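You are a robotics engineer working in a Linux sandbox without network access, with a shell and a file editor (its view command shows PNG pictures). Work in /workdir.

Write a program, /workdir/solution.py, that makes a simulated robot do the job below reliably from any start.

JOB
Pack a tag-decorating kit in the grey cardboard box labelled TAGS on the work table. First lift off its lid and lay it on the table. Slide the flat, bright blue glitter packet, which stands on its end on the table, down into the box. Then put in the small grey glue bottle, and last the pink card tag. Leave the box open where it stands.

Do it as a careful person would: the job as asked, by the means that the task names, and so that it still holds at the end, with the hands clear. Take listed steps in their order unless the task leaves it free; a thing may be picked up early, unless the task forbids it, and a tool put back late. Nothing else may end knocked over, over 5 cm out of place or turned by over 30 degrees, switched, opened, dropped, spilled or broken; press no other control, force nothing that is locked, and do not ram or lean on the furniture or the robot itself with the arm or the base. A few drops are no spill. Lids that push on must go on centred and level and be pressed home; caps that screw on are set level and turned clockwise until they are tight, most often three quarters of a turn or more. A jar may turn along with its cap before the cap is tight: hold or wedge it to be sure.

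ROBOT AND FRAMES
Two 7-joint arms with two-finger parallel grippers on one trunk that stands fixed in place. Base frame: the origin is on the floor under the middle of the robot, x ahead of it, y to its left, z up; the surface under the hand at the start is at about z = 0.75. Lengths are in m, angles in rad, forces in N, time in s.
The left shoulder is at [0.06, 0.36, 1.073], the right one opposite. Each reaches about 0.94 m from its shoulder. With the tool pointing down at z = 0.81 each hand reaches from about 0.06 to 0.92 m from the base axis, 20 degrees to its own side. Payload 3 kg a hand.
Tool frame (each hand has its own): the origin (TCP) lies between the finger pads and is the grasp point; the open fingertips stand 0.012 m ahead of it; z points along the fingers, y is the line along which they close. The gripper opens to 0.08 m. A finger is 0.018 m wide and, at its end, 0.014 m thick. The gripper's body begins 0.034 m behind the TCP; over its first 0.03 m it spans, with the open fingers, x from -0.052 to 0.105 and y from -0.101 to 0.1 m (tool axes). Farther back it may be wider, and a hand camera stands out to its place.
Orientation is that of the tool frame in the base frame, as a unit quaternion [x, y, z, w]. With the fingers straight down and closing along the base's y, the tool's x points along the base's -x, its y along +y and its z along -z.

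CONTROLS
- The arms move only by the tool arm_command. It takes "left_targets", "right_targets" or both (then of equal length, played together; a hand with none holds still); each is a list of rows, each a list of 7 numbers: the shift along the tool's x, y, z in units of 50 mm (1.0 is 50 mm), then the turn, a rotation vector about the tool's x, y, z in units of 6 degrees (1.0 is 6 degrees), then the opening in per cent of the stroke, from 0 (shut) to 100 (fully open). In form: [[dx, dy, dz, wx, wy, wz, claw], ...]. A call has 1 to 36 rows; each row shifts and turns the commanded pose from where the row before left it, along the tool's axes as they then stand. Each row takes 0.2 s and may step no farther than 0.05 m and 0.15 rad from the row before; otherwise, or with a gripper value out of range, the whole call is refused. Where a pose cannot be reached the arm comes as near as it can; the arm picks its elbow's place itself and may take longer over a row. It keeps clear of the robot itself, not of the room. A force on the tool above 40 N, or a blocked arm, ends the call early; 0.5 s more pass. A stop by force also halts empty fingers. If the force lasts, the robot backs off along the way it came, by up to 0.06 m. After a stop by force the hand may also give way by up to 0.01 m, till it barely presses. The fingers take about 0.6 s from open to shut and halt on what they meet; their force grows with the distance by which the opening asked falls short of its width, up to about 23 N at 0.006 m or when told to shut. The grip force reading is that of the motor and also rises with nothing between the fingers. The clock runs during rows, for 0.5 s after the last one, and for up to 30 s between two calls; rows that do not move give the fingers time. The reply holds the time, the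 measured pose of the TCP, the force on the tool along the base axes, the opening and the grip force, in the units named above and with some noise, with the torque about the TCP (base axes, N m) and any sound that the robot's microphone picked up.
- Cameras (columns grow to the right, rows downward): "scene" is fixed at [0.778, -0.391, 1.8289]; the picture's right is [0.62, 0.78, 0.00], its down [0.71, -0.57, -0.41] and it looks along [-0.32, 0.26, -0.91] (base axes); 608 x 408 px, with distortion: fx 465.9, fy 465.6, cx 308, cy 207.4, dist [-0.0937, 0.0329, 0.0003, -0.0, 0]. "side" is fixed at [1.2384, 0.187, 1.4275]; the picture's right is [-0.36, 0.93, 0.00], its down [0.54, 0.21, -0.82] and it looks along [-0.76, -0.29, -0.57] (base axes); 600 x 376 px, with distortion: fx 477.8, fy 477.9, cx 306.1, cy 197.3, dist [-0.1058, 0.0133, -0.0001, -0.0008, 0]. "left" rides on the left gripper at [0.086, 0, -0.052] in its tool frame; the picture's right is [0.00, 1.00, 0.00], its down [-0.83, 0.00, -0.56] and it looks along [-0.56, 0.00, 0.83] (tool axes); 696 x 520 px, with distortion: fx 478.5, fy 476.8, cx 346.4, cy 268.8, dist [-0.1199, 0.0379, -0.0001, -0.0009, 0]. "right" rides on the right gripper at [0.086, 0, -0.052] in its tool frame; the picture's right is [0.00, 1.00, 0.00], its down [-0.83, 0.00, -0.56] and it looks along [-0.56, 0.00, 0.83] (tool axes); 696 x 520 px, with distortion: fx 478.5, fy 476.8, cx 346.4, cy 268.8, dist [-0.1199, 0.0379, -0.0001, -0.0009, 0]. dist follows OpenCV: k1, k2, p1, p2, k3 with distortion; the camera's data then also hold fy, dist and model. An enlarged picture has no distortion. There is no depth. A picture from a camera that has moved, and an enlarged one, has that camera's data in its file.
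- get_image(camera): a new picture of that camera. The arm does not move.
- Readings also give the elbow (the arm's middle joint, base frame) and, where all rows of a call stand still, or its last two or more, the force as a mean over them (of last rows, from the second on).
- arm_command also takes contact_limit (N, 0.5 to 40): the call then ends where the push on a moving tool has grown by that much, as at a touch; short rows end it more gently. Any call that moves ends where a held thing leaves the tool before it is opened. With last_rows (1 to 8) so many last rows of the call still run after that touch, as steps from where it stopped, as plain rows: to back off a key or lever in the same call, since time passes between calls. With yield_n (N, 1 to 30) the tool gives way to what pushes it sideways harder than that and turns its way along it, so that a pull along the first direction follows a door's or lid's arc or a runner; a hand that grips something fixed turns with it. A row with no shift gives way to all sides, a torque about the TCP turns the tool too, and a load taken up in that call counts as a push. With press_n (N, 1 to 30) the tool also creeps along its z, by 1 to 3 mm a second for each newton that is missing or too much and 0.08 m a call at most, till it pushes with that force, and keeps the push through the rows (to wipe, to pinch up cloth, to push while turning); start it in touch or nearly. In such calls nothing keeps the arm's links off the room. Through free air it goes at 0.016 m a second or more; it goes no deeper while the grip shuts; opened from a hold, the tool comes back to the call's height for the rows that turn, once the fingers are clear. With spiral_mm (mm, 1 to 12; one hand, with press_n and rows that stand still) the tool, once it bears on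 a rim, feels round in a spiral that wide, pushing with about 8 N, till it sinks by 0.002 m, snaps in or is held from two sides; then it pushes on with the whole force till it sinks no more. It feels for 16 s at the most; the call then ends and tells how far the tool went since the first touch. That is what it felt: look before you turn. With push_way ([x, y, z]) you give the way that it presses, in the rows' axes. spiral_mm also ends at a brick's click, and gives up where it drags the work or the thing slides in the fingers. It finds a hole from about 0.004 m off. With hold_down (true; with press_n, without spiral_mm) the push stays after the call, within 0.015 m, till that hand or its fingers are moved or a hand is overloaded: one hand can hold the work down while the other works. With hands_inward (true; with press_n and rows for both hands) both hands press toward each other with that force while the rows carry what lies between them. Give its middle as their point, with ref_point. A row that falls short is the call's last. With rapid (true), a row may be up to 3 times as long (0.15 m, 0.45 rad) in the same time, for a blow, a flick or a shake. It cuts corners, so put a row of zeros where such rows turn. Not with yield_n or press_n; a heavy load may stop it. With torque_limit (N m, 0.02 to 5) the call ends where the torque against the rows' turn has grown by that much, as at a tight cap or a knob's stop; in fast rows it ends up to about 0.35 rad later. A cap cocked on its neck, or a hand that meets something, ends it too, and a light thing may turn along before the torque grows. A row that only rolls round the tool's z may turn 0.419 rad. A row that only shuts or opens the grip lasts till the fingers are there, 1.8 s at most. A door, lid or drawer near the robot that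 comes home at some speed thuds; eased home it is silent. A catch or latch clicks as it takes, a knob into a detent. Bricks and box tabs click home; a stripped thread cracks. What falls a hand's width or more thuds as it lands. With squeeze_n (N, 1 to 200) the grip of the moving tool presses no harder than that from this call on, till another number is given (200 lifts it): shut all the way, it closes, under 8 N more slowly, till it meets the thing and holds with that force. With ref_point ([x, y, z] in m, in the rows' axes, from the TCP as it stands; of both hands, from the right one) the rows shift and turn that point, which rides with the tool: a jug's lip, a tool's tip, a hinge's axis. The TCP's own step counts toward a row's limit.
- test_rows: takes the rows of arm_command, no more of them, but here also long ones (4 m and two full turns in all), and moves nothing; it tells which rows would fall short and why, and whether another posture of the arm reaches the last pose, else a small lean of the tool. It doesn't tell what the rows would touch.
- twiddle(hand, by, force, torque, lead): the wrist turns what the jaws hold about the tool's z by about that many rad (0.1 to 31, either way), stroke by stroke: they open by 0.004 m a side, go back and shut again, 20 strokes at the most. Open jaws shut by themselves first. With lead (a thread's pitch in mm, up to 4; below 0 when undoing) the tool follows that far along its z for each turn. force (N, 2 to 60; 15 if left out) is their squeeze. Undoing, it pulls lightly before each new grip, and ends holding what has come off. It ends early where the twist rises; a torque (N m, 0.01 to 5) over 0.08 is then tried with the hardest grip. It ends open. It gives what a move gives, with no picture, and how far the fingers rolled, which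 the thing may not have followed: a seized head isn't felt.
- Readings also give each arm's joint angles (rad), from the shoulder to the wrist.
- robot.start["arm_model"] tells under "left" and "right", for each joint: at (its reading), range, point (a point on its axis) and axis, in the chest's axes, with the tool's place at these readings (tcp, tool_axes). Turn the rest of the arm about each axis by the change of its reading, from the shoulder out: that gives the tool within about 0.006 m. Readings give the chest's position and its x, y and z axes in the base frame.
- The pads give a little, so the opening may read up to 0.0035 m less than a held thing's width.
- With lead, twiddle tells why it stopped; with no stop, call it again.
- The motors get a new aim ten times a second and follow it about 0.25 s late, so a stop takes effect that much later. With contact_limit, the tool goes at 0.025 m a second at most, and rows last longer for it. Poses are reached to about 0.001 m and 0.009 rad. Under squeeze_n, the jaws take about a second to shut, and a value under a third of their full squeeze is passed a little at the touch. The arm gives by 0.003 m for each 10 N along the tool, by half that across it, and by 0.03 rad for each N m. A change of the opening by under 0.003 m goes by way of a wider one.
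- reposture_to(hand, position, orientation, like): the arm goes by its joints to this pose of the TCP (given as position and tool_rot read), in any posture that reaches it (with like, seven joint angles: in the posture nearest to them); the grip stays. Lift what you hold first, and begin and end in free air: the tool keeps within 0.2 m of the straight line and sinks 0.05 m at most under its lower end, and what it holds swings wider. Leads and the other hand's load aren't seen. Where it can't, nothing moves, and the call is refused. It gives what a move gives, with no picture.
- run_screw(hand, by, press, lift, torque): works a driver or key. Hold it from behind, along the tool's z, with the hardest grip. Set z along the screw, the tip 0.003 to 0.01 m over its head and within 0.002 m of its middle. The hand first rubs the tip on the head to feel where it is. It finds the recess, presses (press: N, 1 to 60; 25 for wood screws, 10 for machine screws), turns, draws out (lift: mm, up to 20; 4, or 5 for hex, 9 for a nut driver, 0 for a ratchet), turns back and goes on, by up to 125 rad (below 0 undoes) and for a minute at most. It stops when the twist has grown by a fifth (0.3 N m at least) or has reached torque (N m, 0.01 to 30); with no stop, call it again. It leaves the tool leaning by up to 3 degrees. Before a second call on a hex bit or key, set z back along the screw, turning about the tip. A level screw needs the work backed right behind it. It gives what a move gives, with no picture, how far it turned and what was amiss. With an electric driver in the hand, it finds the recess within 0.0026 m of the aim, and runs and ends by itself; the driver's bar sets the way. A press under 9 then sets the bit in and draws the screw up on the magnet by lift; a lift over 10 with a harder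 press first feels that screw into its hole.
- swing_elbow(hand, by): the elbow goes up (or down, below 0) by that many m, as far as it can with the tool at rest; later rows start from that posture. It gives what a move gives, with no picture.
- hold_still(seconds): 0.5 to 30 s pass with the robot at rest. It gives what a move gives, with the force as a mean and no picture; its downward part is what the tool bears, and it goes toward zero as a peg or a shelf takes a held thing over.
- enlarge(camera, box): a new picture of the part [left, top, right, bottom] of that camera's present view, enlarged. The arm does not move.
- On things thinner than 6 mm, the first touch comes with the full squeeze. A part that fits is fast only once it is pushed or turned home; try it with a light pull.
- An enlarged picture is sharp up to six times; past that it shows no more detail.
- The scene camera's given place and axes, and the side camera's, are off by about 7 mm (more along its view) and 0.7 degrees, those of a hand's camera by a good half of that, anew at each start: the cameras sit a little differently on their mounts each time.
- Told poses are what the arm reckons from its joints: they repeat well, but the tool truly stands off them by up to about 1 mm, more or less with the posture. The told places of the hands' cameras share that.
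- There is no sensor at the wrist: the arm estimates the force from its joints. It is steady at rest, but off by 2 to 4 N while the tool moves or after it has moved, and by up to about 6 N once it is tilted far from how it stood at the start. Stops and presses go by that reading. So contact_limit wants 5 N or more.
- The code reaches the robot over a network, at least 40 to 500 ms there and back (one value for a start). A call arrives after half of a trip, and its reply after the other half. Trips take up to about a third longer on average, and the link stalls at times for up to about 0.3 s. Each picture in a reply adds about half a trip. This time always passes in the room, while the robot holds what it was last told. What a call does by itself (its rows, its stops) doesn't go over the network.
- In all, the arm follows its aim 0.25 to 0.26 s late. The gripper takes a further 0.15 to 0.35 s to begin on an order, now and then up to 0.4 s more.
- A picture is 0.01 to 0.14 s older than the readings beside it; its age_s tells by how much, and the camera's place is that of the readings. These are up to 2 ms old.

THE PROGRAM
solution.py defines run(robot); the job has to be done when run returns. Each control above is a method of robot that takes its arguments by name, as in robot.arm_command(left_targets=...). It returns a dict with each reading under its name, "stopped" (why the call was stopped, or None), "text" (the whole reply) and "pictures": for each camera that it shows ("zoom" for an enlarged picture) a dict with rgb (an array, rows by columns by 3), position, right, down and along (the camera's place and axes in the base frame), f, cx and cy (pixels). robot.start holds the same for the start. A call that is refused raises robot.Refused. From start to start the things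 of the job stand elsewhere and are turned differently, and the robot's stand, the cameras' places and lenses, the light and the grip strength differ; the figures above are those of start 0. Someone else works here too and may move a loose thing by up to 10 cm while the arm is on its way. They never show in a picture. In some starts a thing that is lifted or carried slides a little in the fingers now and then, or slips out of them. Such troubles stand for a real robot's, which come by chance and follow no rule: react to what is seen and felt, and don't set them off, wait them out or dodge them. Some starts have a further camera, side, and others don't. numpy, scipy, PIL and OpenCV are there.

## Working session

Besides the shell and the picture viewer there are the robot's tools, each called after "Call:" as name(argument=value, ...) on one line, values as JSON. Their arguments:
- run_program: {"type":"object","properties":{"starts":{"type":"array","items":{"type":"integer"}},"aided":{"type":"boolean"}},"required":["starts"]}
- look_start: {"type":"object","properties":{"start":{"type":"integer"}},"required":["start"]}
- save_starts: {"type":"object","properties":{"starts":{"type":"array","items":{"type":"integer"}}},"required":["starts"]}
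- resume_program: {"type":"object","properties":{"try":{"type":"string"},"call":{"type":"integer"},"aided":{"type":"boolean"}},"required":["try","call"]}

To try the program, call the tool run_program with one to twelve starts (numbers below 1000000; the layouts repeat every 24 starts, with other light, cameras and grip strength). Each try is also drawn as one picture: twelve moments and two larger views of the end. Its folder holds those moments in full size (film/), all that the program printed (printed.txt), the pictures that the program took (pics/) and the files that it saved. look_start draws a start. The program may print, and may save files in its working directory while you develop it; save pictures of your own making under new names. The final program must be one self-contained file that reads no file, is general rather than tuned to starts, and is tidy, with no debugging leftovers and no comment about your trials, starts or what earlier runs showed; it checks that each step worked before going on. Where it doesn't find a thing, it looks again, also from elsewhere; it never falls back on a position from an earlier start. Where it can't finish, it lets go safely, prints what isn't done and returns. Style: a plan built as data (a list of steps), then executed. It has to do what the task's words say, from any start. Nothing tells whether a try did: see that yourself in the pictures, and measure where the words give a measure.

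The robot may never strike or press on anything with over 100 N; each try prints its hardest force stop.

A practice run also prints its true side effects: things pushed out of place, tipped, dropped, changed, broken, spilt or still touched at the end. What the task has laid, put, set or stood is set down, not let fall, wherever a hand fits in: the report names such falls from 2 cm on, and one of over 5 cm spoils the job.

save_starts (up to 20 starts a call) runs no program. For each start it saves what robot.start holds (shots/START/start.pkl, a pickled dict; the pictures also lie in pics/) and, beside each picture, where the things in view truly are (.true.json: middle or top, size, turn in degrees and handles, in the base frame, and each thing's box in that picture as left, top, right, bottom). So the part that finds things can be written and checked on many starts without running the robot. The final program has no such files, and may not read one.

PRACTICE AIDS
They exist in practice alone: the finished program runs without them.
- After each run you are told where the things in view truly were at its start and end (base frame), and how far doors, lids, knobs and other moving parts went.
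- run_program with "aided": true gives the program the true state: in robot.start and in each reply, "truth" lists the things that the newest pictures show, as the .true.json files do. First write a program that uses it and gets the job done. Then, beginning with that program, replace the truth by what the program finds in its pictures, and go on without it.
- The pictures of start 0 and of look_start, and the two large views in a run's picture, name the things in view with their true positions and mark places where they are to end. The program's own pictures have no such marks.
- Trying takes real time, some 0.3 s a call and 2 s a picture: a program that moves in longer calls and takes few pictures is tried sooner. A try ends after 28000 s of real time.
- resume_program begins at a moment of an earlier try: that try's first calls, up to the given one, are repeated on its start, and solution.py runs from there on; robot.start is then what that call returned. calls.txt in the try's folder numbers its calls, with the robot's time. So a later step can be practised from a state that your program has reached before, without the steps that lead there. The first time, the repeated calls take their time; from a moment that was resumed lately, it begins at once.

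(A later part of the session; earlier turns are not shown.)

```bash
cd /workdir && wc -l src/* && cat build.sh && cat src/a_vision.py
```

```text
  420 src/a_vision.py
  210 src/b_arms.py
  215 src/c_scene.py
  913 src/d_steps.py
 1758 total
#!/bin/bash
cd /workdir; cat src/a_vision.py src/b_arms.py src/c_scene.py src/d_steps.py > dev/sol.py
if [ "$1" = final ]; then cp dev/sol.py solution.py; else cat dev/sol.py dev/hook.py $1 > solution.py; fi
python3 -m py_compile solution.py; wc -l dev/sol.py
"""Pack a tag-decorating kit: lid off, then glitter packet, glue bottle and card tag into the box."""
import copy
import functools
import itertools
from dataclasses import dataclass
from typing import Callable

import cv2
import numpy as np
from scipy.ndimage import distance_transform_edt, gaussian_filter, map_coordinates, uniform_filter1d
from scipy.optimize import least_squares
from scipy.spatial.transform import Rotation

TABLE = 0.75
UP = np.array([0.0, 0.0, 1.0])
HANDS = ("left", "right")
DEG = np.pi / 180


class Trouble(Exception):
    """Something did not go as planned; the step may be tried again."""


# ---------------------------------------------------------------- geometry

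def vec(*values):
    return np.array(values, float)


def heading(angle):
    return vec(np.cos(angle), np.sin(angle), 0)


def wrap(angle, period=2 * np.pi):
    return (angle + period / 2) % period - period / 2


def ramp(value, zero, one):
    return np.clip((value - zero) / (one - zero), 0, 1)


def frame(position=(0, 0, 0), turn=(0, 0, 0)):
    """A rigid transform from a position and a rotation vector or matrix."""
    result = np.eye(4)
    result[:3, :3] = turn if np.ndim(turn) == 2 else cv2.Rodrigues(np.array(turn, float))[0]
    result[:3, 3] = position
    return result


def inverse(pose):
    return frame(-pose[:3, :3].T @ pose[:3, 3], pose[:3, :3].T)


def apply(pose, points):
    return np.asarray(points) @ pose[:3, :3].T + pose[:3, 3]


def shifted(pose, shift):
    return frame(shift) @ pose


def place(pose):
    return pose[:3, 3].copy()


def bearing(direction):
    return np.arctan2(direction[1], direction[0])


def apart(a, b):
    return np.linalg.norm(a[:3, 3] - b[:3, 3])


def angle_between(a, b):
    return np.arccos(np.clip((np.sum(a[:3, :3] * b[:3, :3]) - 1) / 2, -1, 1))


def between(a, b, share):
    step = inverse(a) @ b
    return a @ frame(share * place(step), share * Rotation.from_matrix(step[:3, :3]).as_rotvec())


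def about(point, turn):
    """The transform that turns by a rotation vector about a point."""
    return frame(point, turn) @ frame(-np.asarray(point))


def tightness(gap, least, ample):
    """A cost: none for an ample gap, one for the least gap that will do, endless below that."""
    return np.inf if gap < least else ramp(gap, ample, least)


# ---------------------------------------------------------------- the things

def cuboid(half, middle=(0, 0, 0)):
    return np.array(list(itertools.product((-1, 1), repeat=3))) * half + middle


def shell(half, middle=(0, 0, 0), pitch=0.008):
    """Points all over the surface of a cuboid."""
    grid = np.array(list(itertools.product(*[np.linspace(-1, 1, int(2 * h / pitch) + 2) for h in half])))
    return grid[abs(grid).max(1) == 1] * half + middle


def rounded(half, radius):
    ways = np.array([w for w in itertools.product((0, 1), repeat=3) if any(w)], float)
    corner = np.array(half) - radius + radius * ways / np.linalg.norm(ways, axis=1)[:, None]
    return (cuboid(1.0)[:, None] * corner).reshape(-1, 3)


def lathe(*rings):
    angles = np.linspace(0, 2 * np.pi, 24, endpoint=False)
    return np.array([radius * heading(a) + height * UP for radius, height in rings for a in angles])


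def turns(count, span, tip=(0, 0, 0)):
    return [frame(turn=UP * span * k / count) @ frame(turn=tip) for k in range(count)]


@dataclass(frozen=True, eq=False)
class Shape:
    """A thing as convex parts about its middle, with its colour and the ways it can rest."""
    name: str
    colour: str
    half: np.ndarray
    parts: list
    rests: list
    symmetry: int = 2

    def alike(self, pose, other):
        """Of the poses that look the same as this one, the one turned most like the other."""
        return min((pose @ spin for spin in turns(self.symmetry, 2 * np.pi)), key=lambda at: angle_between(at, other))

    def resting(self, spot, rest, level=TABLE):
        height = np.abs(rest[2, :3]) @ self.half
        return frame([spot[0], spot[1], level + height], rest[:3, :3])

    def corners(self, pose):
        return apply(pose, np.vstack(self.parts))

    def distance(self, pose, points):
        """How far each point is from the thing's bounding box."""
        return np.linalg.norm(np.maximum(abs(apply(inverse(pose), points)) - self.half, 0), axis=-1)


def make_shapes():
    box, lid = vec(0.0755, 0.041, 0.07), vec(0.08, 0.0455, 0.011)
    packet, bottle, tag = vec(0.0355, 0.02, 0.0555), vec(0.014, 0.014, 0.0425), vec(0.028, 0.0004, 0.05)
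    card = [[side * x, y, z] for x, z in ((0.0281, -0.0501), (0.0281, 0.0361), (0.0151, 0.0501))
            for side in (-1, 1) for y in (-tag[1], tag[1])]
    on_side, on_edge = (np.pi / 2, 0, 0), (0, np.pi / 2, 0)
    return (
        Shape("shut box", "grey", vec(*lid[:2], box[2]), [rounded(box, 0.002), rounded(lid, 0.002) + LID_SEAT], turns(12, np.pi)),
        Shape("box", "grey", box, [rounded(box, 0.002)], turns(12, np.pi)),
        Shape("lid", "grey", lid, [rounded(lid, 0.002)], turns(12, np.pi)),
        Shape("glitter packet", "blue", packet, [rounded(packet, 0.0038)],
              turns(12, np.pi) + turns(12, np.pi, on_side) + turns(12, np.pi, on_edge)),
        Shape("glue bottle", "olive", bottle,
              [lathe((0.012, -0.0425), (0.014, -0.039), (0.014, 0.0075), (0.007, 0.022)),
               lathe((0.008, 0.0255), (0.008, 0.0425))],
              turns(1, 0) + turns(24, 2 * np.pi, on_side), symmetry=360),
        Shape("card tag", "pink", tag, [np.array(card)], turns(24, 2 * np.pi, on_side)),
    )


LID_SEAT = vec(0, 0, 0.062)
SHUT_BOX, BOX, LID, PACKET, BOTTLE, TAG = make_shapes()
THINGS = (SHUT_BOX, TAG, PACKET, BOTTLE)


# ---------------------------------------------------------------- pictures

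def off_wood(red, blue):
    """How far a hue lies off the table's wood: above zero toward pink, below toward green and grey."""
    return red + 0.4 * blue - 0.125


COLOURS = {
    "wood": lambda red, blue, light: ramp(abs(off_wood(red, blue)), 0.13, 0.09) * ramp(blue, -0.03, -0.08),
    "paper": lambda red, blue, light: ramp(abs(red), 0.2, 0.14) * ramp(abs(blue), 0.2, 0.14) * ramp(light, 4.4, 4.6),
    "blue": lambda red, blue, light: ramp(blue - red, 0.4, 0.55) * ramp(blue, 0.1, 0.16) * ramp(light, 2.9, 3.3),
    "grey": lambda red, blue, light: ramp(blue - red, 0.55, 0.42) * np.maximum(
        ramp(blue - red - 0.2 * ramp(light, 4.0, 5.0), -0.08, 0.02) * ramp(blue, -0.1, -0.03),
        ramp(light, 4.1, 3.8) * ramp(red, 0.14, 0.06)),  # in the shade it takes on the table's tint
    "olive": lambda red, blue, light: (ramp(off_wood(red, blue), -0.07, -0.13) * ramp(blue, -0.02, -0.07)
                                       * ramp(red, -0.26, -0.18)),
    "pale": lambda red, blue, light: ramp(blue - red, 0.2, 0.12) * ramp(light, 3.6, 4.0),
    "pink": lambda red, blue, light: (ramp(off_wood(red, blue), 0.02, 0.08) * ramp(abs(blue), 0.17, 0.11)
                                      * ramp(red, 0.54, 0.46)),
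}


class Camera:
    """What is learnt about a hand's camera: how it sits off its told place, and its colour cast."""

    def __init__(self):
        self.mount = np.zeros(6)
        self.cast = 0.0


class View:
    """One picture of a hand's camera, with the parts of it that are hidden by something nearer."""

    def __init__(self, picture, camera):
        self.camera = camera
        axes = np.column_stack([picture[key] for key in ("right", "down", "along")])
        self.told = frame(picture["position"], Rotation.from_matrix(axes).as_matrix())
        self.focus = vec(picture["f"], picture.get("fy", picture["f"]))
        self.middle = vec(picture["cx"], picture["cy"])
        self.lens = np.array(picture.get("dist", np.zeros(5)), float)
        self.rgb = cv2.GaussianBlur(np.asarray(picture["rgb"], np.float32), (0, 0), 0.8)
        self.open = np.ones(self.rgb.shape[:2], np.float32)
        self.maps = {}

    @property
    def eye(self):
        return self.told @ frame(self.camera.mount[:3], self.camera.mount[3:])

    def rays(self, points):
        local = apply(inverse(self.eye), points)
        return np.clip(local[..., :2] / np.maximum(local[..., 2:], 0.005), -8, 8)

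    def project(self, points):
        ray = self.rays(points)
        k1, k2, p1, p2, k3 = self.lens
        square = (ray ** 2).sum(-1, keepdims=True)
        skew = 2 * ray * (ray @ vec(p2, p1))[..., None] + square * vec(p2, p1)
        bent = ray * (1 + square * (k1 + square * (k2 + square * k3))) + skew
        return np.clip(self.middle + self.focus * bent, -9000, 9000)

    def ground(self, pixel, height):
        """The point at this height that a pixel looks at."""
        bent = (np.array(pixel, float) - self.middle) / self.focus
        ray = cv2.undistortPoints(bent.reshape(1, 1, 2), np.eye(3), self.lens).ravel()
        way = self.eye[:3, :3] @ vec(*ray, 1)
        return place(self.eye) + way * (height - self.eye[2, 3]) / min(way[2], -0.05)

    def doubt(self, shape, pose):
        """By how many pixels the thing's outline may be off, given how well the camera's place is known."""
        error = 0.0005 if self.camera.mount.any() else 0.001
        return max(1, error * self.focus[0] / max(shape.distance(pose, place(self.eye)), 0.06))

    def hues(self):
        logs = np.log(cv2.GaussianBlur(self.rgb, (0, 0), 0.9) + 4)
        red, blue = logs[..., 0] - logs[..., 1], logs[..., 2] - logs[..., 1]
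        return red - self.camera.cast, blue + 0.7 * self.camera.cast, logs.mean(2)

    def colour(self, name):
        if name not in self.maps:
            self.maps[name] = COLOURS[name](*self.hues()).astype(np.float32)
        return self.maps[name]

    def cover(self, points):
        """The mask of a convex body."""
        ring = points[cv2.convexHull(self.rays(points).astype(np.float32), returnPoints=False).ravel()]
        line = np.linspace(ring, np.roll(ring, -1, 0), 8, axis=1).reshape(-1, 3)
        return cv2.fillPoly(np.zeros_like(self.open), [self.project(line).round().astype(np.int32)], 1) > 0

    def without(self, bodies):
        """The same view with these convex bodies masked out."""
        view = copy.copy(self)
        view.open = self.open.copy()
        for body in bodies:
            view.open[self.cover(body)] = 0
        return view


def sample(image, pixels):
    pixels = pixels.astype(np.float32)
    return cv2.remap(image, pixels[..., 0], pixels[..., 1], cv2.INTER_LINEAR)


def outline(view, shape, pose, count=140):
    """Points of the shape's silhouette (in its own frame) and their outward normals in the picture."""
    rings = []
    for part in shape.parts:
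        rays = view.rays(apply(pose, part)).astype(np.float32)
        order = cv2.convexHull(rays, returnPoints=False).ravel()
        order = np.append(order, order[0])
        along = np.append(0, np.cumsum(np.linalg.norm(np.diff(rays[order], axis=0), axis=1)))
        rings.append((part[order], rays[order], along))
    step = sum(along[-1] for _, _, along in rings) / count + 1e-9
    points, ahead = [], []
    for index, (corners, _, along) in enumerate(rings):
        at = np.arange(step / 2, along[-1], step)
        here, there = (np.column_stack([np.interp(s, along, c) for c in corners.T]) for s in (at, at + step / 20))
        keep = np.ones(len(at), bool)
        for _, rays, _ in rings[:index] + rings[index + 1:]:
            side, to = np.diff(rays, axis=0), view.rays(apply(pose, here))[:, None] - rays[:-1]
            keep &= (side[:, 0] * to[..., 1] - side[:, 1] * to[..., 0] < 0).any(1)
        points.append(here[keep])
        ahead.append(there[keep])
    points, ahead = np.vstack(points), np.vstack(ahead)
    pixels = view.project(apply(pose, points))
    tangent = view.project(apply(pose, ahead)) - pixels
    normals = tangent[:, ::-1] * (1, -1) / (np.linalg.norm(tangent, axis=1)[:, None] + 1e-9)
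    return points, pixels, normals


def edges(view, shape, pose, reach):
    """For each silhouette point, the edge nearby with the shape's colour on its inner side only."""
    points, pixels, normals = outline(view, shape, pose)
    if not len(points):
        return points, pixels, normals, np.zeros(0, bool), np.zeros(0, bool)
    steps = np.arange(-round(reach) - 5, round(reach) + 5.1, 0.5)
    line = pixels[:, None] + steps[:, None] * normals[:, None]
    rgb = sample(view.rgb, line)
    slope = np.roll(rgb, -1, 1) - np.roll(rgb, 1, 1)
    slope = np.linalg.norm(slope - 0.6 * slope.mean(2, keepdims=True), axis=2)
    own = sample(view.colour(shape.colour), line)
    if shape.colour == "blue":  # its glossy sides turn grey at a grazing view
        own = np.minimum(own + 0.5 * sample(view.colour("grey"), line), 1)
    own = uniform_filter1d(own, 5, axis=1)
    free = uniform_filter1d(sample(view.open, line), 15, axis=1) > 0.99
    gate = (np.roll(own, 6, 1) - np.roll(own, -6, 1)) * free * (abs(steps) <= reach)
    before, after = np.roll(slope, 1, 1), np.roll(slope, -1, 1)
    score = np.sqrt(slope) * gate * (slope >= before) * (slope > after) / (1 + (steps / reach) ** 2)
    best = (np.arange(len(points)), score.argmax(1))
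    fine = 0.25 * (after - before)[best] / np.maximum((2 * slope - before - after)[best], 1e-6)
    found = (score[best] > 0) & (gate[best] > 0.25)
    marks = pixels + normals * (steps[best[1]] + np.clip(fine, -0.25, 0.25))[:, None]
    return points, marks, normals, found, free[:, len(steps) // 2]


ON_TABLE = vec(0.05, 0.05, 1e-5, 1e-5, 1e-5, 0.5)
MOUNT_ERROR = vec(0.004, 0.004, 0.006, 0.007, 0.007, 0.007)


@dataclass(eq=False)
class Sighting:
    pose: np.ndarray
    match: float
    seen: float

    @property
    def good(self):
        return self.match > 0.62 and self.seen > 0.2

    @property
    def merit(self):
        return self.match * min(self.seen + 0.2, 1)


def fit(views, shape, pose, play=ON_TABLE, pivot=None, camera=None, reaches=(12, 8, 5, 3, 3)):
    """Lay the shape's silhouette on the edges in the views.

    play is how far the pose may shift and turn in the pivot's frame. With a camera, its mount is fitted too.
    """
    pivot = frame(place(pose)) if pivot is None else pivot
    local = inverse(pivot) @ pose
    scale = play if camera is None else np.append(play, MOUNT_ERROR)
    state = np.zeros(6) if camera is None else np.append(np.zeros(6), camera.mount / MOUNT_ERROR)

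    def settle(state):
        change = state * scale
        if camera is not None:
            camera.mount = change[6:]
        return pivot @ frame(change[:3], change[3:6]) @ local

    def misses(state, marks):
        pose = settle(state)
        return [((view.project(apply(pose, points)) - pixels) * normals).sum(1) / doubt
                for view, doubt, (points, pixels, normals, _, _) in zip(views, doubts, marks)]

    def cost(state, marks, soft):
        gaps = np.concatenate([gap[mark[3]] for gap, mark in zip(misses(state, marks), marks)])
        return np.append(0.5 * gaps / (1 + (gaps / soft) ** 2) ** 0.35, state)

    for reach in reaches:
        doubts = [view.doubt(shape, settle(state)) for view in views]
        marks = [edges(view, shape, settle(state), reach * doubt) for view, doubt in zip(views, doubts)]
        state = least_squares(cost, state, args=(marks, reach / 3), x_scale="jac", max_nfev=8).x
    hit = np.concatenate([mark[3] & (abs(gap) < 2) for gap, mark in zip(misses(state, marks), marks)])
    free = np.concatenate([mark[4] for mark in marks])
    return Sighting(settle(state), (hit & free).sum() / max(free.sum(), 1), free.sum() / max(len(free), 1))


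def slide(view, shape, pose, field):
    """Move a resting pose to where its outline best encloses the colour; gives a score and that pose."""
    _, pixels, normals = outline(view, shape, pose, 60)
    if len(pixels) < 10:
        return -1, pose
    middle = view.project(place(pose))
    size = np.median(np.linalg.norm(pixels - middle, axis=1))
    shifts = np.stack(np.meshgrid(*[np.linspace(-0.6, 0.6, 17) * size] * 2), -1).reshape(-1, 1, 2)
    margin = normals * max(3, 0.08 * size)
    inner, outer, core = (sample(field, shifts + p).mean(1) for p in
                          (pixels - margin, pixels + margin, (pixels + middle) / 2))
    score = inner - outer + 0.5 * core
    return score.max(), frame(view.ground(middle + shifts[score.argmax(), 0], pose[2, 3]), pose[:3, :3])


def search(view, shape, level):
    """Sightings of the shape resting at this level anywhere in the view."""
    colour = view.colour(shape.colour)
    field = cv2.GaussianBlur((colour - 0.5) * view.open, (0, 0), 1.5)
    mask = cv2.morphologyEx(np.uint8(field > 0.05), cv2.MORPH_OPEN, np.ones((5, 5), np.uint8))
    _, _, stats, middles = cv2.connectedComponentsWithStats(mask)
    face = 4 * np.prod(np.sort(shape.half)[1:])
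    guesses = []
    for area, pixel in zip(stats[1:, cv2.CC_STAT_AREA], middles[1:]):
        spot = view.ground(pixel, level + shape.half[2])
        share = area * (np.linalg.norm(spot - place(view.eye)) / view.focus[0]) ** 2 / face
        if 0.12 < share < 6:
            for rest in shape.rests:
                pose = shape.resting(spot, rest, level)
                guesses.append(slide(view, shape, frame(view.ground(pixel, pose[2, 3]), pose[:3, :3]), field))
    guesses = sorted(guesses, key=lambda guess: -guess[0])[:6]
    return [fit([view], shape, slide(view, shape, pose, field)[1]) for score, pose in guesses if score > 0.25]


def learn_cast(camera, views):
    """Set the camera's colour cast so that the table's wood has its usual hue."""
    for _ in range(2):
        red, blue, _ = (np.concatenate([h[::4, ::4].ravel() for h in hue]) for hue in zip(*(v.hues() for v in views)))
        brown = (blue < -0.2) & (blue > -0.55) & (abs(off_wood(red, blue)) < 0.2)
        if brown.any():
            camera.cast += float(np.median(off_wood(red, blue)[brown])) / 0.72
    for view in views:
        view.maps.clear()
```

```bash
cd /workdir && cat src/b_arms.py
```

```text
# ---------------------------------------------------------------- the hands

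SIDE = {"left": 1, "right": -1}
OTHER = {"left": "right", "right": "left"}
SHOULDER = {hand: vec(0.06, 0.36 * side, 1.073) for hand, side in SIDE.items()}
WRIST, FINGERTIP = vec(0, 0, -0.207), 0.012
CAMERA_AT, CAMERA_WAY = vec(0.086, 0, -0.052), vec(-0.56, 0, 0.83)
STROKE = 0.08
TRAVEL = TABLE + 0.28  # a held thing passes over the box at this height of the tool
GUARDED = TABLE + 0.17  # below this height a hand comes down ready to stop at a touch

PALM = np.vstack([shell((0.032, 0.101, 0.033), (0, 0, -0.067)), shell((0.01, 0.02, 0.02), (-0.042, 0, -0.054))])
HAND_BODY = np.vstack([PALM, shell((0.02, 0.02, 0.02), CAMERA_AT),
                       shell((0.05, 0.05, 0.03), (0, 0, -0.13), pitch=0.02), lathe((0.09, -0.17), (0.1, -0.22))])


def fingers(opening, margin=0.0):
    """Points on each of the two fingers, in the tool frame."""
    finger = np.array([(x, opening / 2 + y, z)
                       for z in np.linspace(FINGERTIP + margin, -0.036, 7)
                       for x in np.linspace(-1, 1, 3) * (0.0105 + margin)
                       for y in np.linspace(-margin, np.interp(z, (-0.02, FINGERTIP), (0.027, 0.015)) + margin, 3)])
    return [finger * (1, side, 1) for side in (-1, 1)]


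@functools.lru_cache(maxsize=None)
def hand_points(opening):
    return np.vstack([HAND_BODY, *fingers(opening)])


def tool(position, yaw, pitch=0.0, roll=0.0):
    """A tool pose; with all angles zero the fingers point down and the camera is on the robot's side."""
    return frame(position, Rotation.from_euler("ZYX", [yaw, np.pi + pitch, roll]).as_matrix())


def easy_yaw(hand, pose):
    """The yaw at which the last joint of the wrist is in the middle of its range."""
    return bearing(apply(pose, WRIST) - SHOULDER[hand]) - SIDE[hand] * 45 * DEG


def stance(hand, pose):
    """The pose as position, yaw, pitch and roll, with the yaw that the wrist would take."""
    easy = easy_yaw(hand, pose)
    return vec(*place(pose), easy + wrap(bearing(-pose[:3, 0]) - easy),
               np.arcsin(np.clip(pose[2, 0], -1, 1)), np.arctan2(-pose[2, 1], -pose[2, 2]))


def spare_reach(hand, pose):
    arm = SHOULDER[hand] - apply(pose, WRIST)
    along = arm @ pose[:3, 2]
    return 0.719 - np.hypot(along, np.linalg.norm(arm - along * pose[:3, 2]) - 0.088)


def strain(hand, pose):
    """A cost that grows as the arm is stretched, is folded up or nears the end of its wrist's range."""
    arm = apply(pose, WRIST) - SHOULDER[hand]
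    unfolded = np.linalg.norm(arm) - 0.15 * max(pose[:3, 2] @ heading(bearing(arm)), 0)
    twist = abs(stance(hand, pose)[3] - easy_yaw(hand, pose))
    return (tightness(spare_reach(hand, pose), 0.014, 0.07) + tightness(unfolded, 0.24, 0.32)
            + tightness(164 * DEG - twist, 18 * DEG, 90 * DEG))


def overhead(hand, pose):
    """The pose raised to the height of travel, and drawn in if that is out of reach."""
    pose = shifted(pose, UP * max(TRAVEL - pose[2, 3], 0))
    inward = heading(bearing(SHOULDER[hand] - place(pose)))
    for _ in range(30):
        if spare_reach(hand, pose) < 0.01:
            pose = shifted(pose, 0.005 * inward)
    return pose


def parked(hand):
    return tool((0.5, 0.6 * SIDE[hand], TABLE + 0.42), 0)


class Arms:
    """Drives both arms by poses in the base frame."""

    def __init__(self, robot):
        self.robot = robot
        self.reading = robot.start
        self.aim = {hand: self.pose(hand) for hand in HANDS}
        self.claw = {hand: STROKE for hand in HANDS}
        self.load = {hand: None for hand in HANDS}
        self.stuck = set()

    def pose(self, hand):
        return frame(self.reading[hand + "_position"], Rotation.from_quat(self.reading[hand + "_tool_rot"]).as_matrix())

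    def opening(self, hand):
        return self.reading[hand + "_opening"]

    def force(self, hand):
        return np.array(self.reading[hand + "_ft_force"])

    def rows(self, paths, step, turn):
        """Rows that lead each hand through its list of poses, all hands in time with each other."""
        stances = {hand: np.array([stance(hand, pose) for pose in [self.aim[hand], *path]])
                   for hand, path in paths.items()}
        needs = [np.maximum(np.linalg.norm(legs[:, :3], axis=1) / step, abs(legs[:, 3:]).sum(1) / turn)
                 for legs in (np.diff(line, axis=0) for line in stances.values())]
        counts = np.maximum(np.ceil(np.max(needs, axis=0)), 1).astype(int)
        rows = {}
        for hand, line in stances.items():
            poses = [self.aim[hand]] + [tool(s[:3], *s[3:]) for a, b, count in zip(line, line[1:], counts)
                                        for s in np.linspace(a, b, count + 1)[1:]]
            moves = [inverse(a) @ b for a, b in zip(poses, poses[1:])]
            rows[hand] = [vec(*place(move) / 0.05, *Rotation.from_matrix(move[:3, :3]).as_rotvec() / (6 * DEG),
                              np.clip(100 * self.claw[hand] / STROKE, 0, 100)).tolist() for move in moves]
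        return rows

    def can_follow(self, paths):
        rows = self.rows(paths, 0.2, 0.6)
        text = self.robot.test_rows(**{hand + "_targets": rows[hand][:36] for hand in rows})["text"]
        return "fall short" not in text

    def send(self, paths, step=0.04, turn=0.14, braced=False, **options):
        """Run the paths; gives the reason if the robot stopped early. Braced hands stay short of their aim."""
        rows = self.rows({hand: [*path, path[-1]] for hand, path in paths.items()}, step, turn)
        for first in range(0, len(next(iter(rows.values()))), 36):
            targets = {hand + "_targets": rows[hand][first:first + 36] for hand in rows}
            self.reading = self.robot.arm_command(**targets, **options)
            if self.reading["stopped"]:
                break
        for hand, path in paths.items():
            self.aim[hand] = self.reckon_aim(hand, path[-1], braced)
            if "left the tool" in (self.reading["stopped"] or ""):
                self.load[hand] = None
        return self.reading["stopped"]

    def reckon_aim(self, hand, goal, braced):
        """The pose that the arm is now commanded to, from which the next rows start."""
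        pose = self.pose(hand)
        if self.reading["stopped"] or apart(pose, goal) > 0.012:
            return pose
        if braced:
            return goal
        aim = between(goal, pose, 0.25)
        return frame(place(pose), aim[:3, :3]) if apart(pose, goal) > 0.002 else aim

    def move(self, paths, **options):
        """Run the paths through free air."""
        stopped = self.send(paths, **options)
        if stopped:
            raise Trouble(stopped)
        for hand, path in paths.items():
            if apart(self.pose(hand), path[-1]) > 0.012:
                self.stuck.add(hand)
                raise Trouble(f"the {hand} hand fell short of its goal")

    def shift(self, hand, by, **options):
        self.move({hand: [shifted(self.aim[hand], by)]}, **options)

    def feel(self, hand, by, limit=6):
        """Go straight on slowly until something is touched; gives how much of the way was left."""
        goal = shifted(self.aim[hand], by)
        end = place(self.pose(hand)) + by
        self.send({hand: [goal]}, step=0.02, braced=True, contact_limit=limit)
        return (end - place(self.pose(hand))) @ by / np.linalg.norm(by)

    def ease(self, hand):
        """Take the push off what the hand has come down on."""
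        self.move({hand: [shifted(self.aim[hand], UP * (self.pose(hand)[2, 3] + 0.001 - self.aim[hand][2, 3]))]})

    def trim(self, hand, goal, within=0.0007):
        """Bring the measured pose onto a goal that is close by."""
        for _ in range(3):
            if apart(self.pose(hand), goal) > within or angle_between(self.pose(hand), goal) > 10 * within:
                self.move({hand: [goal @ inverse(self.pose(hand)) @ self.aim[hand]]}, step=0.01, turn=0.06)

    def grip(self, hand, opening, **options):
        self.claw[hand] = opening
        self.send({hand: [self.aim[hand]]}, **options)

    def route(self, hand, goal):
        start = self.aim[hand]
        if apart(start, goal) < 0.015 and angle_between(start, goal) < 10 * DEG:
            return [goal]
        return [overhead(hand, start), overhead(hand, goal), goal]

    def park(self, *hands):
        for hand in hands:
            if apart(self.aim[hand], parked(hand)) > 0.02:
                self.move({hand: self.route(hand, parked(hand))})

    def unwind(self, hand):
        """Bring an arm that has run into the end of a joint's range back into its first posture, high up."""
        self.stuck.discard(hand)
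        spot = vec(max(self.aim[hand][0, 3], 0.45), self.aim[hand][1, 3], TABLE + 0.42)
        goal = overhead(hand, tool(spot, 0))
        self.reading = self.robot.reposture_to(hand=hand, position=place(goal).tolist(),
                                               orientation=Rotation.from_matrix(goal[:3, :3]).as_quat().tolist(),
                                               like=list(self.robot.start[hand + "_joint angles"]))
        self.aim[hand] = self.pose(hand)

    def travel(self, hand, goal, alone=True):
        """Go up, across and down to the goal, with the other hand out of the way."""
        if alone:
            self.park(OTHER[hand])
        path = self.route(hand, goal)
        pace = dict(step=0.03, turn=0.1) if self.load[hand] else {}
        depth = GUARDED - goal[2, 3]
        if depth > 0 and len(path) > 1:
            self.move({hand: path[:-1] + [shifted(goal, UP * depth)]}, **pace)
            self.move({hand: [goal]}, contact_limit=12)
        else:
            self.move({hand: path}, **pace)
```

```bash
cd /workdir && cat src/c_scene.py
```

```text
# ---------------------------------------------------------------- the table and what stands on it

CROWDED = 4.0


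class Table:
    """The table's near edge, and how much bare wood there is around each place."""
    CELL = 0.0025
    GRID = np.stack(np.broadcast_arrays(np.arange(0.2, 1.0, CELL)[:, None], np.arange(-0.9, 0.7, CELL), TABLE), -1)

    def __init__(self, views, bodies):
        self.tints = dict.fromkeys((shape.colour for shape in THINGS), 0)
        framed, shown, wooden, papered, hue = np.zeros((5, *self.GRID.shape[:2]))
        for view in views:
            pixels = view.project(self.GRID)
            clear = sample(view.without(bodies).open, pixels) > 0.99
            red, blue, light = (sample(image.astype(np.float32), pixels) for image in view.hues())
            wood = clear & (COLOURS["wood"](red, blue, light) > 0.4)
            around = gaussian_filter(light * wood, 16) / (gaussian_filter(1.0 * wood, 16) + 1e-6)
            wood &= light < around + 0.2  # things of paler wood stand out from the table around them
            framed += sample(view.open, pixels) > 0.99
            shown += clear
            wooden += wood
            papered += clear & ~wood & (COLOURS["paper"](red, blue, light) > 0.5)
            hue += wood * off_wood(red, blue)
            for name in self.tints:
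                self.tints[name] += clear * COLOURS[name](red, blue, light)
        self.edge, self.inward = self.find_edge(hue, wooden)
        self.to_clutter = self.distances((framed == 0) | (wooden < 0.5 * shown))
        self.to_objects = self.distances((framed == 0) | (wooden + papered < 0.5 * shown))

    def distances(self, covered):
        patches = cv2.morphologyEx(np.uint8(covered & (self.inside(self.GRID) > 0.01)), cv2.MORPH_OPEN, np.ones((4, 4)))
        return distance_transform_edt(patches == 0) * self.CELL

    def lookup(self, image, points, stride=1):
        cells = (np.asarray(points)[..., :2] - self.GRID[0, 0, :2]) / (self.CELL * stride)
        return map_coordinates(image, np.moveaxis(cells, -1, 0), order=1, mode="nearest")

    def find_edge(self, hue, weight):
        """The line across which the mean hue steps from the floor's wood to the table's."""
        depths, across = np.arange(0.22, 0.62, 0.001), np.arange(-0.5, 0.5, 0.005)
        lines = []
        for slant in np.arange(-8, 8.1, 0.25) * DEG:
            points = depths[:, None, None] * heading(slant) + across[:, None] * heading(slant + np.pi / 2)
            counts = self.lookup(weight, points).sum(1)
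            profile = uniform_filter1d(self.lookup(hue, points).sum(1) / (counts + 20), 9)
            rise = (profile[10:] - profile[:-10]) * (np.minimum(counts[10:], counts[:-10]) > 60)
            lines.append((rise.max(), depths[rise.argmax() + 5], slant))
        rise, edge, slant = max(lines)
        if rise < 0.02:
            raise Trouble("the table's edge is not seen")
        return edge, slant

    def spot(self, inside, across):
        return (self.edge + inside) * heading(self.inward) + across * heading(self.inward + np.pi / 2) + TABLE * UP

    def inside(self, points):
        return np.asarray(points) @ heading(self.inward) - self.edge

    def room(self, points):
        return self.lookup(self.to_clutter, points)

    def crowding(self, points):
        """A cost for a hand that comes low over clutter of unknown height, which is anything but flat paper."""
        near = ramp(self.lookup(self.to_objects, points), 0.04, 0.012)
        return CROWDED * np.max(near * ramp(points[:, 2] - TABLE, 0.11, 0.07))

    def is_fixture(self, shape, pose):
        """Whether this has lain among the clutter from the first and only looks like the thing."""
        spot = place(pose)[None]
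        return self.room(spot)[0] == 0 and self.lookup(self.tints[shape.colour], spot)[0] > 1


SWEEPS = (  # pairs of tool poses, left and right, from which the whole table is seen
    [(tool((0.47, left, 1.22), 0, 12 * DEG), tool((0.47, right, 1.22), 0, 12 * DEG))
     for left, right in ((0.1, -0.52), (0.42, -0.2))],
    [(tool((0.58, left, 1.15), -80 * DEG, 20 * DEG), tool((0.58, right, 1.15), 80 * DEG, 20 * DEG))
     for left, right in ((0.0, -0.55), (0.25, -0.3), (0.5, -0.05))],
)
CALIBRATION = ((-85, 0.3, 10), (0, 0.36, 20), (85, 0.3, 10))  # turn, distance and pitch of each look


class Scene:
    """Finds the things with the hands' cameras and remembers where they are."""

    def __init__(self, robot, arms):
        self.robot, self.arms = robot, arms
        self.cameras = {hand: Camera() for hand in HANDS}
        self.poses = {}
        self.views = []  # kept until the table is mapped from them
        self.table = None

    def snap(self, hand):
        view = View(self.robot.get_image(camera=hand)["pictures"][hand], self.cameras[hand])
        margin = 0.002 if self.cameras[hand].mount.any() else 0.005
        view = view.without(apply(self.arms.pose(hand), finger) for finger in fingers(self.arms.opening(hand), margin))
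        if self.table is None:
            self.views = self.views[-19:] + [view]
        return view

    def obstacles(self, *besides):
        return [(shape, pose) for shape, pose in self.poses.items() if shape not in besides]

    def gap(self, points, *besides):
        """The least distance from the points to the known things other than those named."""
        return min([shape.distance(pose, points).min() for shape, pose in self.obstacles(*besides)], default=1.0)

    def unblocked(self, view, shape, pose):
        """The view with the things masked that stand in front of this one."""
        def distance(other):
            return np.linalg.norm((place(other) - place(view.eye))[:2])
        flat = pose[2, 3] < TABLE + 0.02
        return view.without(other.corners(at) for other, at in self.obstacles(shape)
                            if at[2, 3] > TABLE + 0.02 and (flat or distance(at) < distance(pose)))

    def sightings(self, view, shape):
        """Where a view shows the thing, the best first. What has slipped from a hand may lie on the lid."""
        def over_lid(sighting):
            return LID.distance(self.poses[LID], vec(*place(sighting.pose)[:2], TABLE)) < 0.008
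        found = search(view, shape, TABLE)
        if LID in self.poses and shape in (PACKET, BOTTLE):
            raised = search(view, shape, TABLE + 2 * LID.half[2])
            found = [*itertools.filterfalse(over_lid, found), *filter(over_lid, raised)]
        return sorted(found, key=lambda sighting: -sighting.merit)

    def follow(self, views, shape, guess=None):
        """Update a thing's pose from views of the place where it was; tells whether it was seen."""
        guess = self.poses[shape] if guess is None else guess
        views = [self.unblocked(view, shape, guess) for view in views]
        best = fit(views, shape, guess)
        if best.match < 0.8 or best.seen < 0.35:
            found = [fit(views, shape, s.pose) for view in views for s in self.sightings(view, shape)[:3]]
            better = [s for s in found if s.seen > 0.6 and s.merit > best.merit + 0.05 and apart(s.pose, guess) < 0.15]
            best = max(better, key=lambda sighting: sighting.merit, default=best)
        if best.good:
            self.poses[shape] = shape.alike(best.pose, guess)
        return best.good

    def look(self, hand, spot, turn=0.0, distance=0.28, pitch=20 * DEG):
        """Take a picture of a spot, from as near to the wished direction as the arm allows."""
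        for back, share in itertools.product((0, 0.1, 0.2), np.linspace(1, 0, 11)):
            pose = tool((0, 0, 0), bearing(spot - SHOULDER[hand]) + turn * share,
                        pitch * share - (1 - share) * (10 * DEG + back))
            pose = shifted(pose, spot - apply(pose, CAMERA_AT + (distance + back) * CAMERA_WAY))
            if strain(hand, pose) < 1.2 and pose[2, 3] > GUARDED:
                self.arms.travel(hand, pose)
                return self.snap(hand)
        raise Trouble("a place is too far away to look at")

    def nearer_hand(self, spot):
        hand = "left" if spot[1] > 0.05 else "right"
        return OTHER[hand] if self.arms.load[hand] else hand

    def inspect(self, shape, guess):
        """Look at a thing from close by, if need be from a second side."""
        spot = place(guess)
        hand = self.nearer_hand(spot)
        return any(self.follow([self.look(hand, spot, turn * SIDE[hand])], shape, guess) for turn in (0, -80 * DEG))

    def sweep(self, stations):
        views = []
        for goals in stations:
            self.arms.move({hand: [overhead(hand, self.arms.aim[hand]), goal] for hand, goal in zip(HANDS, goals)})
            views += [self.snap(hand) for hand in HANDS]
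        return views

    def plausible(self, shape, pose):
        """Whether a sighting is within reach, and neither in the box nor part of the clutter."""
        spot = place(pose)
        boxed = shape is not BOX and BOX in self.poses and BOX.distance(self.poses[BOX], spot) == 0
        fixed = self.table is not None and self.table.is_fixture(shape, pose)
        return min(np.linalg.norm(spot - at) for at in SHOULDER.values()) < 0.88 and not boxed and not fixed

    def guesses(self, views, shape):
        """Different places where the thing may be, the likeliest first."""
        found = [s for view in views for s in self.sightings(view, shape) if s.match > 0.5 and s.seen > 0.3]
        poses = []
        for sighting in sorted(found, key=lambda s: -s.merit - 0.1 * abs(s.pose[2, 2])):
            if all(apart(sighting.pose, pose) > 0.05 for pose in poses) and self.plausible(shape, sighting.pose):
                poses.append(sighting.pose)
        return poses[:3]

    def finds(self, shape, views=()):
        """Look for a thing: where it was, where these views suggest, or else anywhere on the table."""
        if shape in self.poses and self.inspect(shape, self.poses[shape]):
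            return True
        self.poses.pop(shape, None)
        return any(self.inspect(shape, guess) for stations in ([], *SWEEPS)
                   for guess in self.guesses(self.sweep(stations) or views, shape))

    def locate(self, shape, views=()):
        if not self.finds(shape, views):
            raise Trouble(f"the {shape.name} is not found")

    def recall(self, shape):
        """A thing's pose as last seen; it is looked for if it was lost from view."""
        if shape not in self.poses:
            self.locate(shape)
        return self.poses[shape]

    def calibrate(self, hand, shape, guess):
        """Learn how the camera sits on the hand by looking at one thing from three sides; tells whether that worked."""
        camera = self.cameras[hand]
        views = [self.unblocked(self.look(hand, place(guess), turn * DEG, distance, pitch * DEG), shape, guess)
                 for turn, distance, pitch in CALIBRATION]
        sighting = fit(views, shape, guess, camera=camera, reaches=(16, 20, 12, 8, 5, 3, 3))
        agreed = sighting.match > 0.8 and sighting.seen > 0.6 and np.all(abs(camera.mount) < 4 * MOUNT_ERROR)
        if agreed:
            self.poses[shape] = sighting.pose
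        else:
            camera.mount = np.zeros(6)
        return agreed
```

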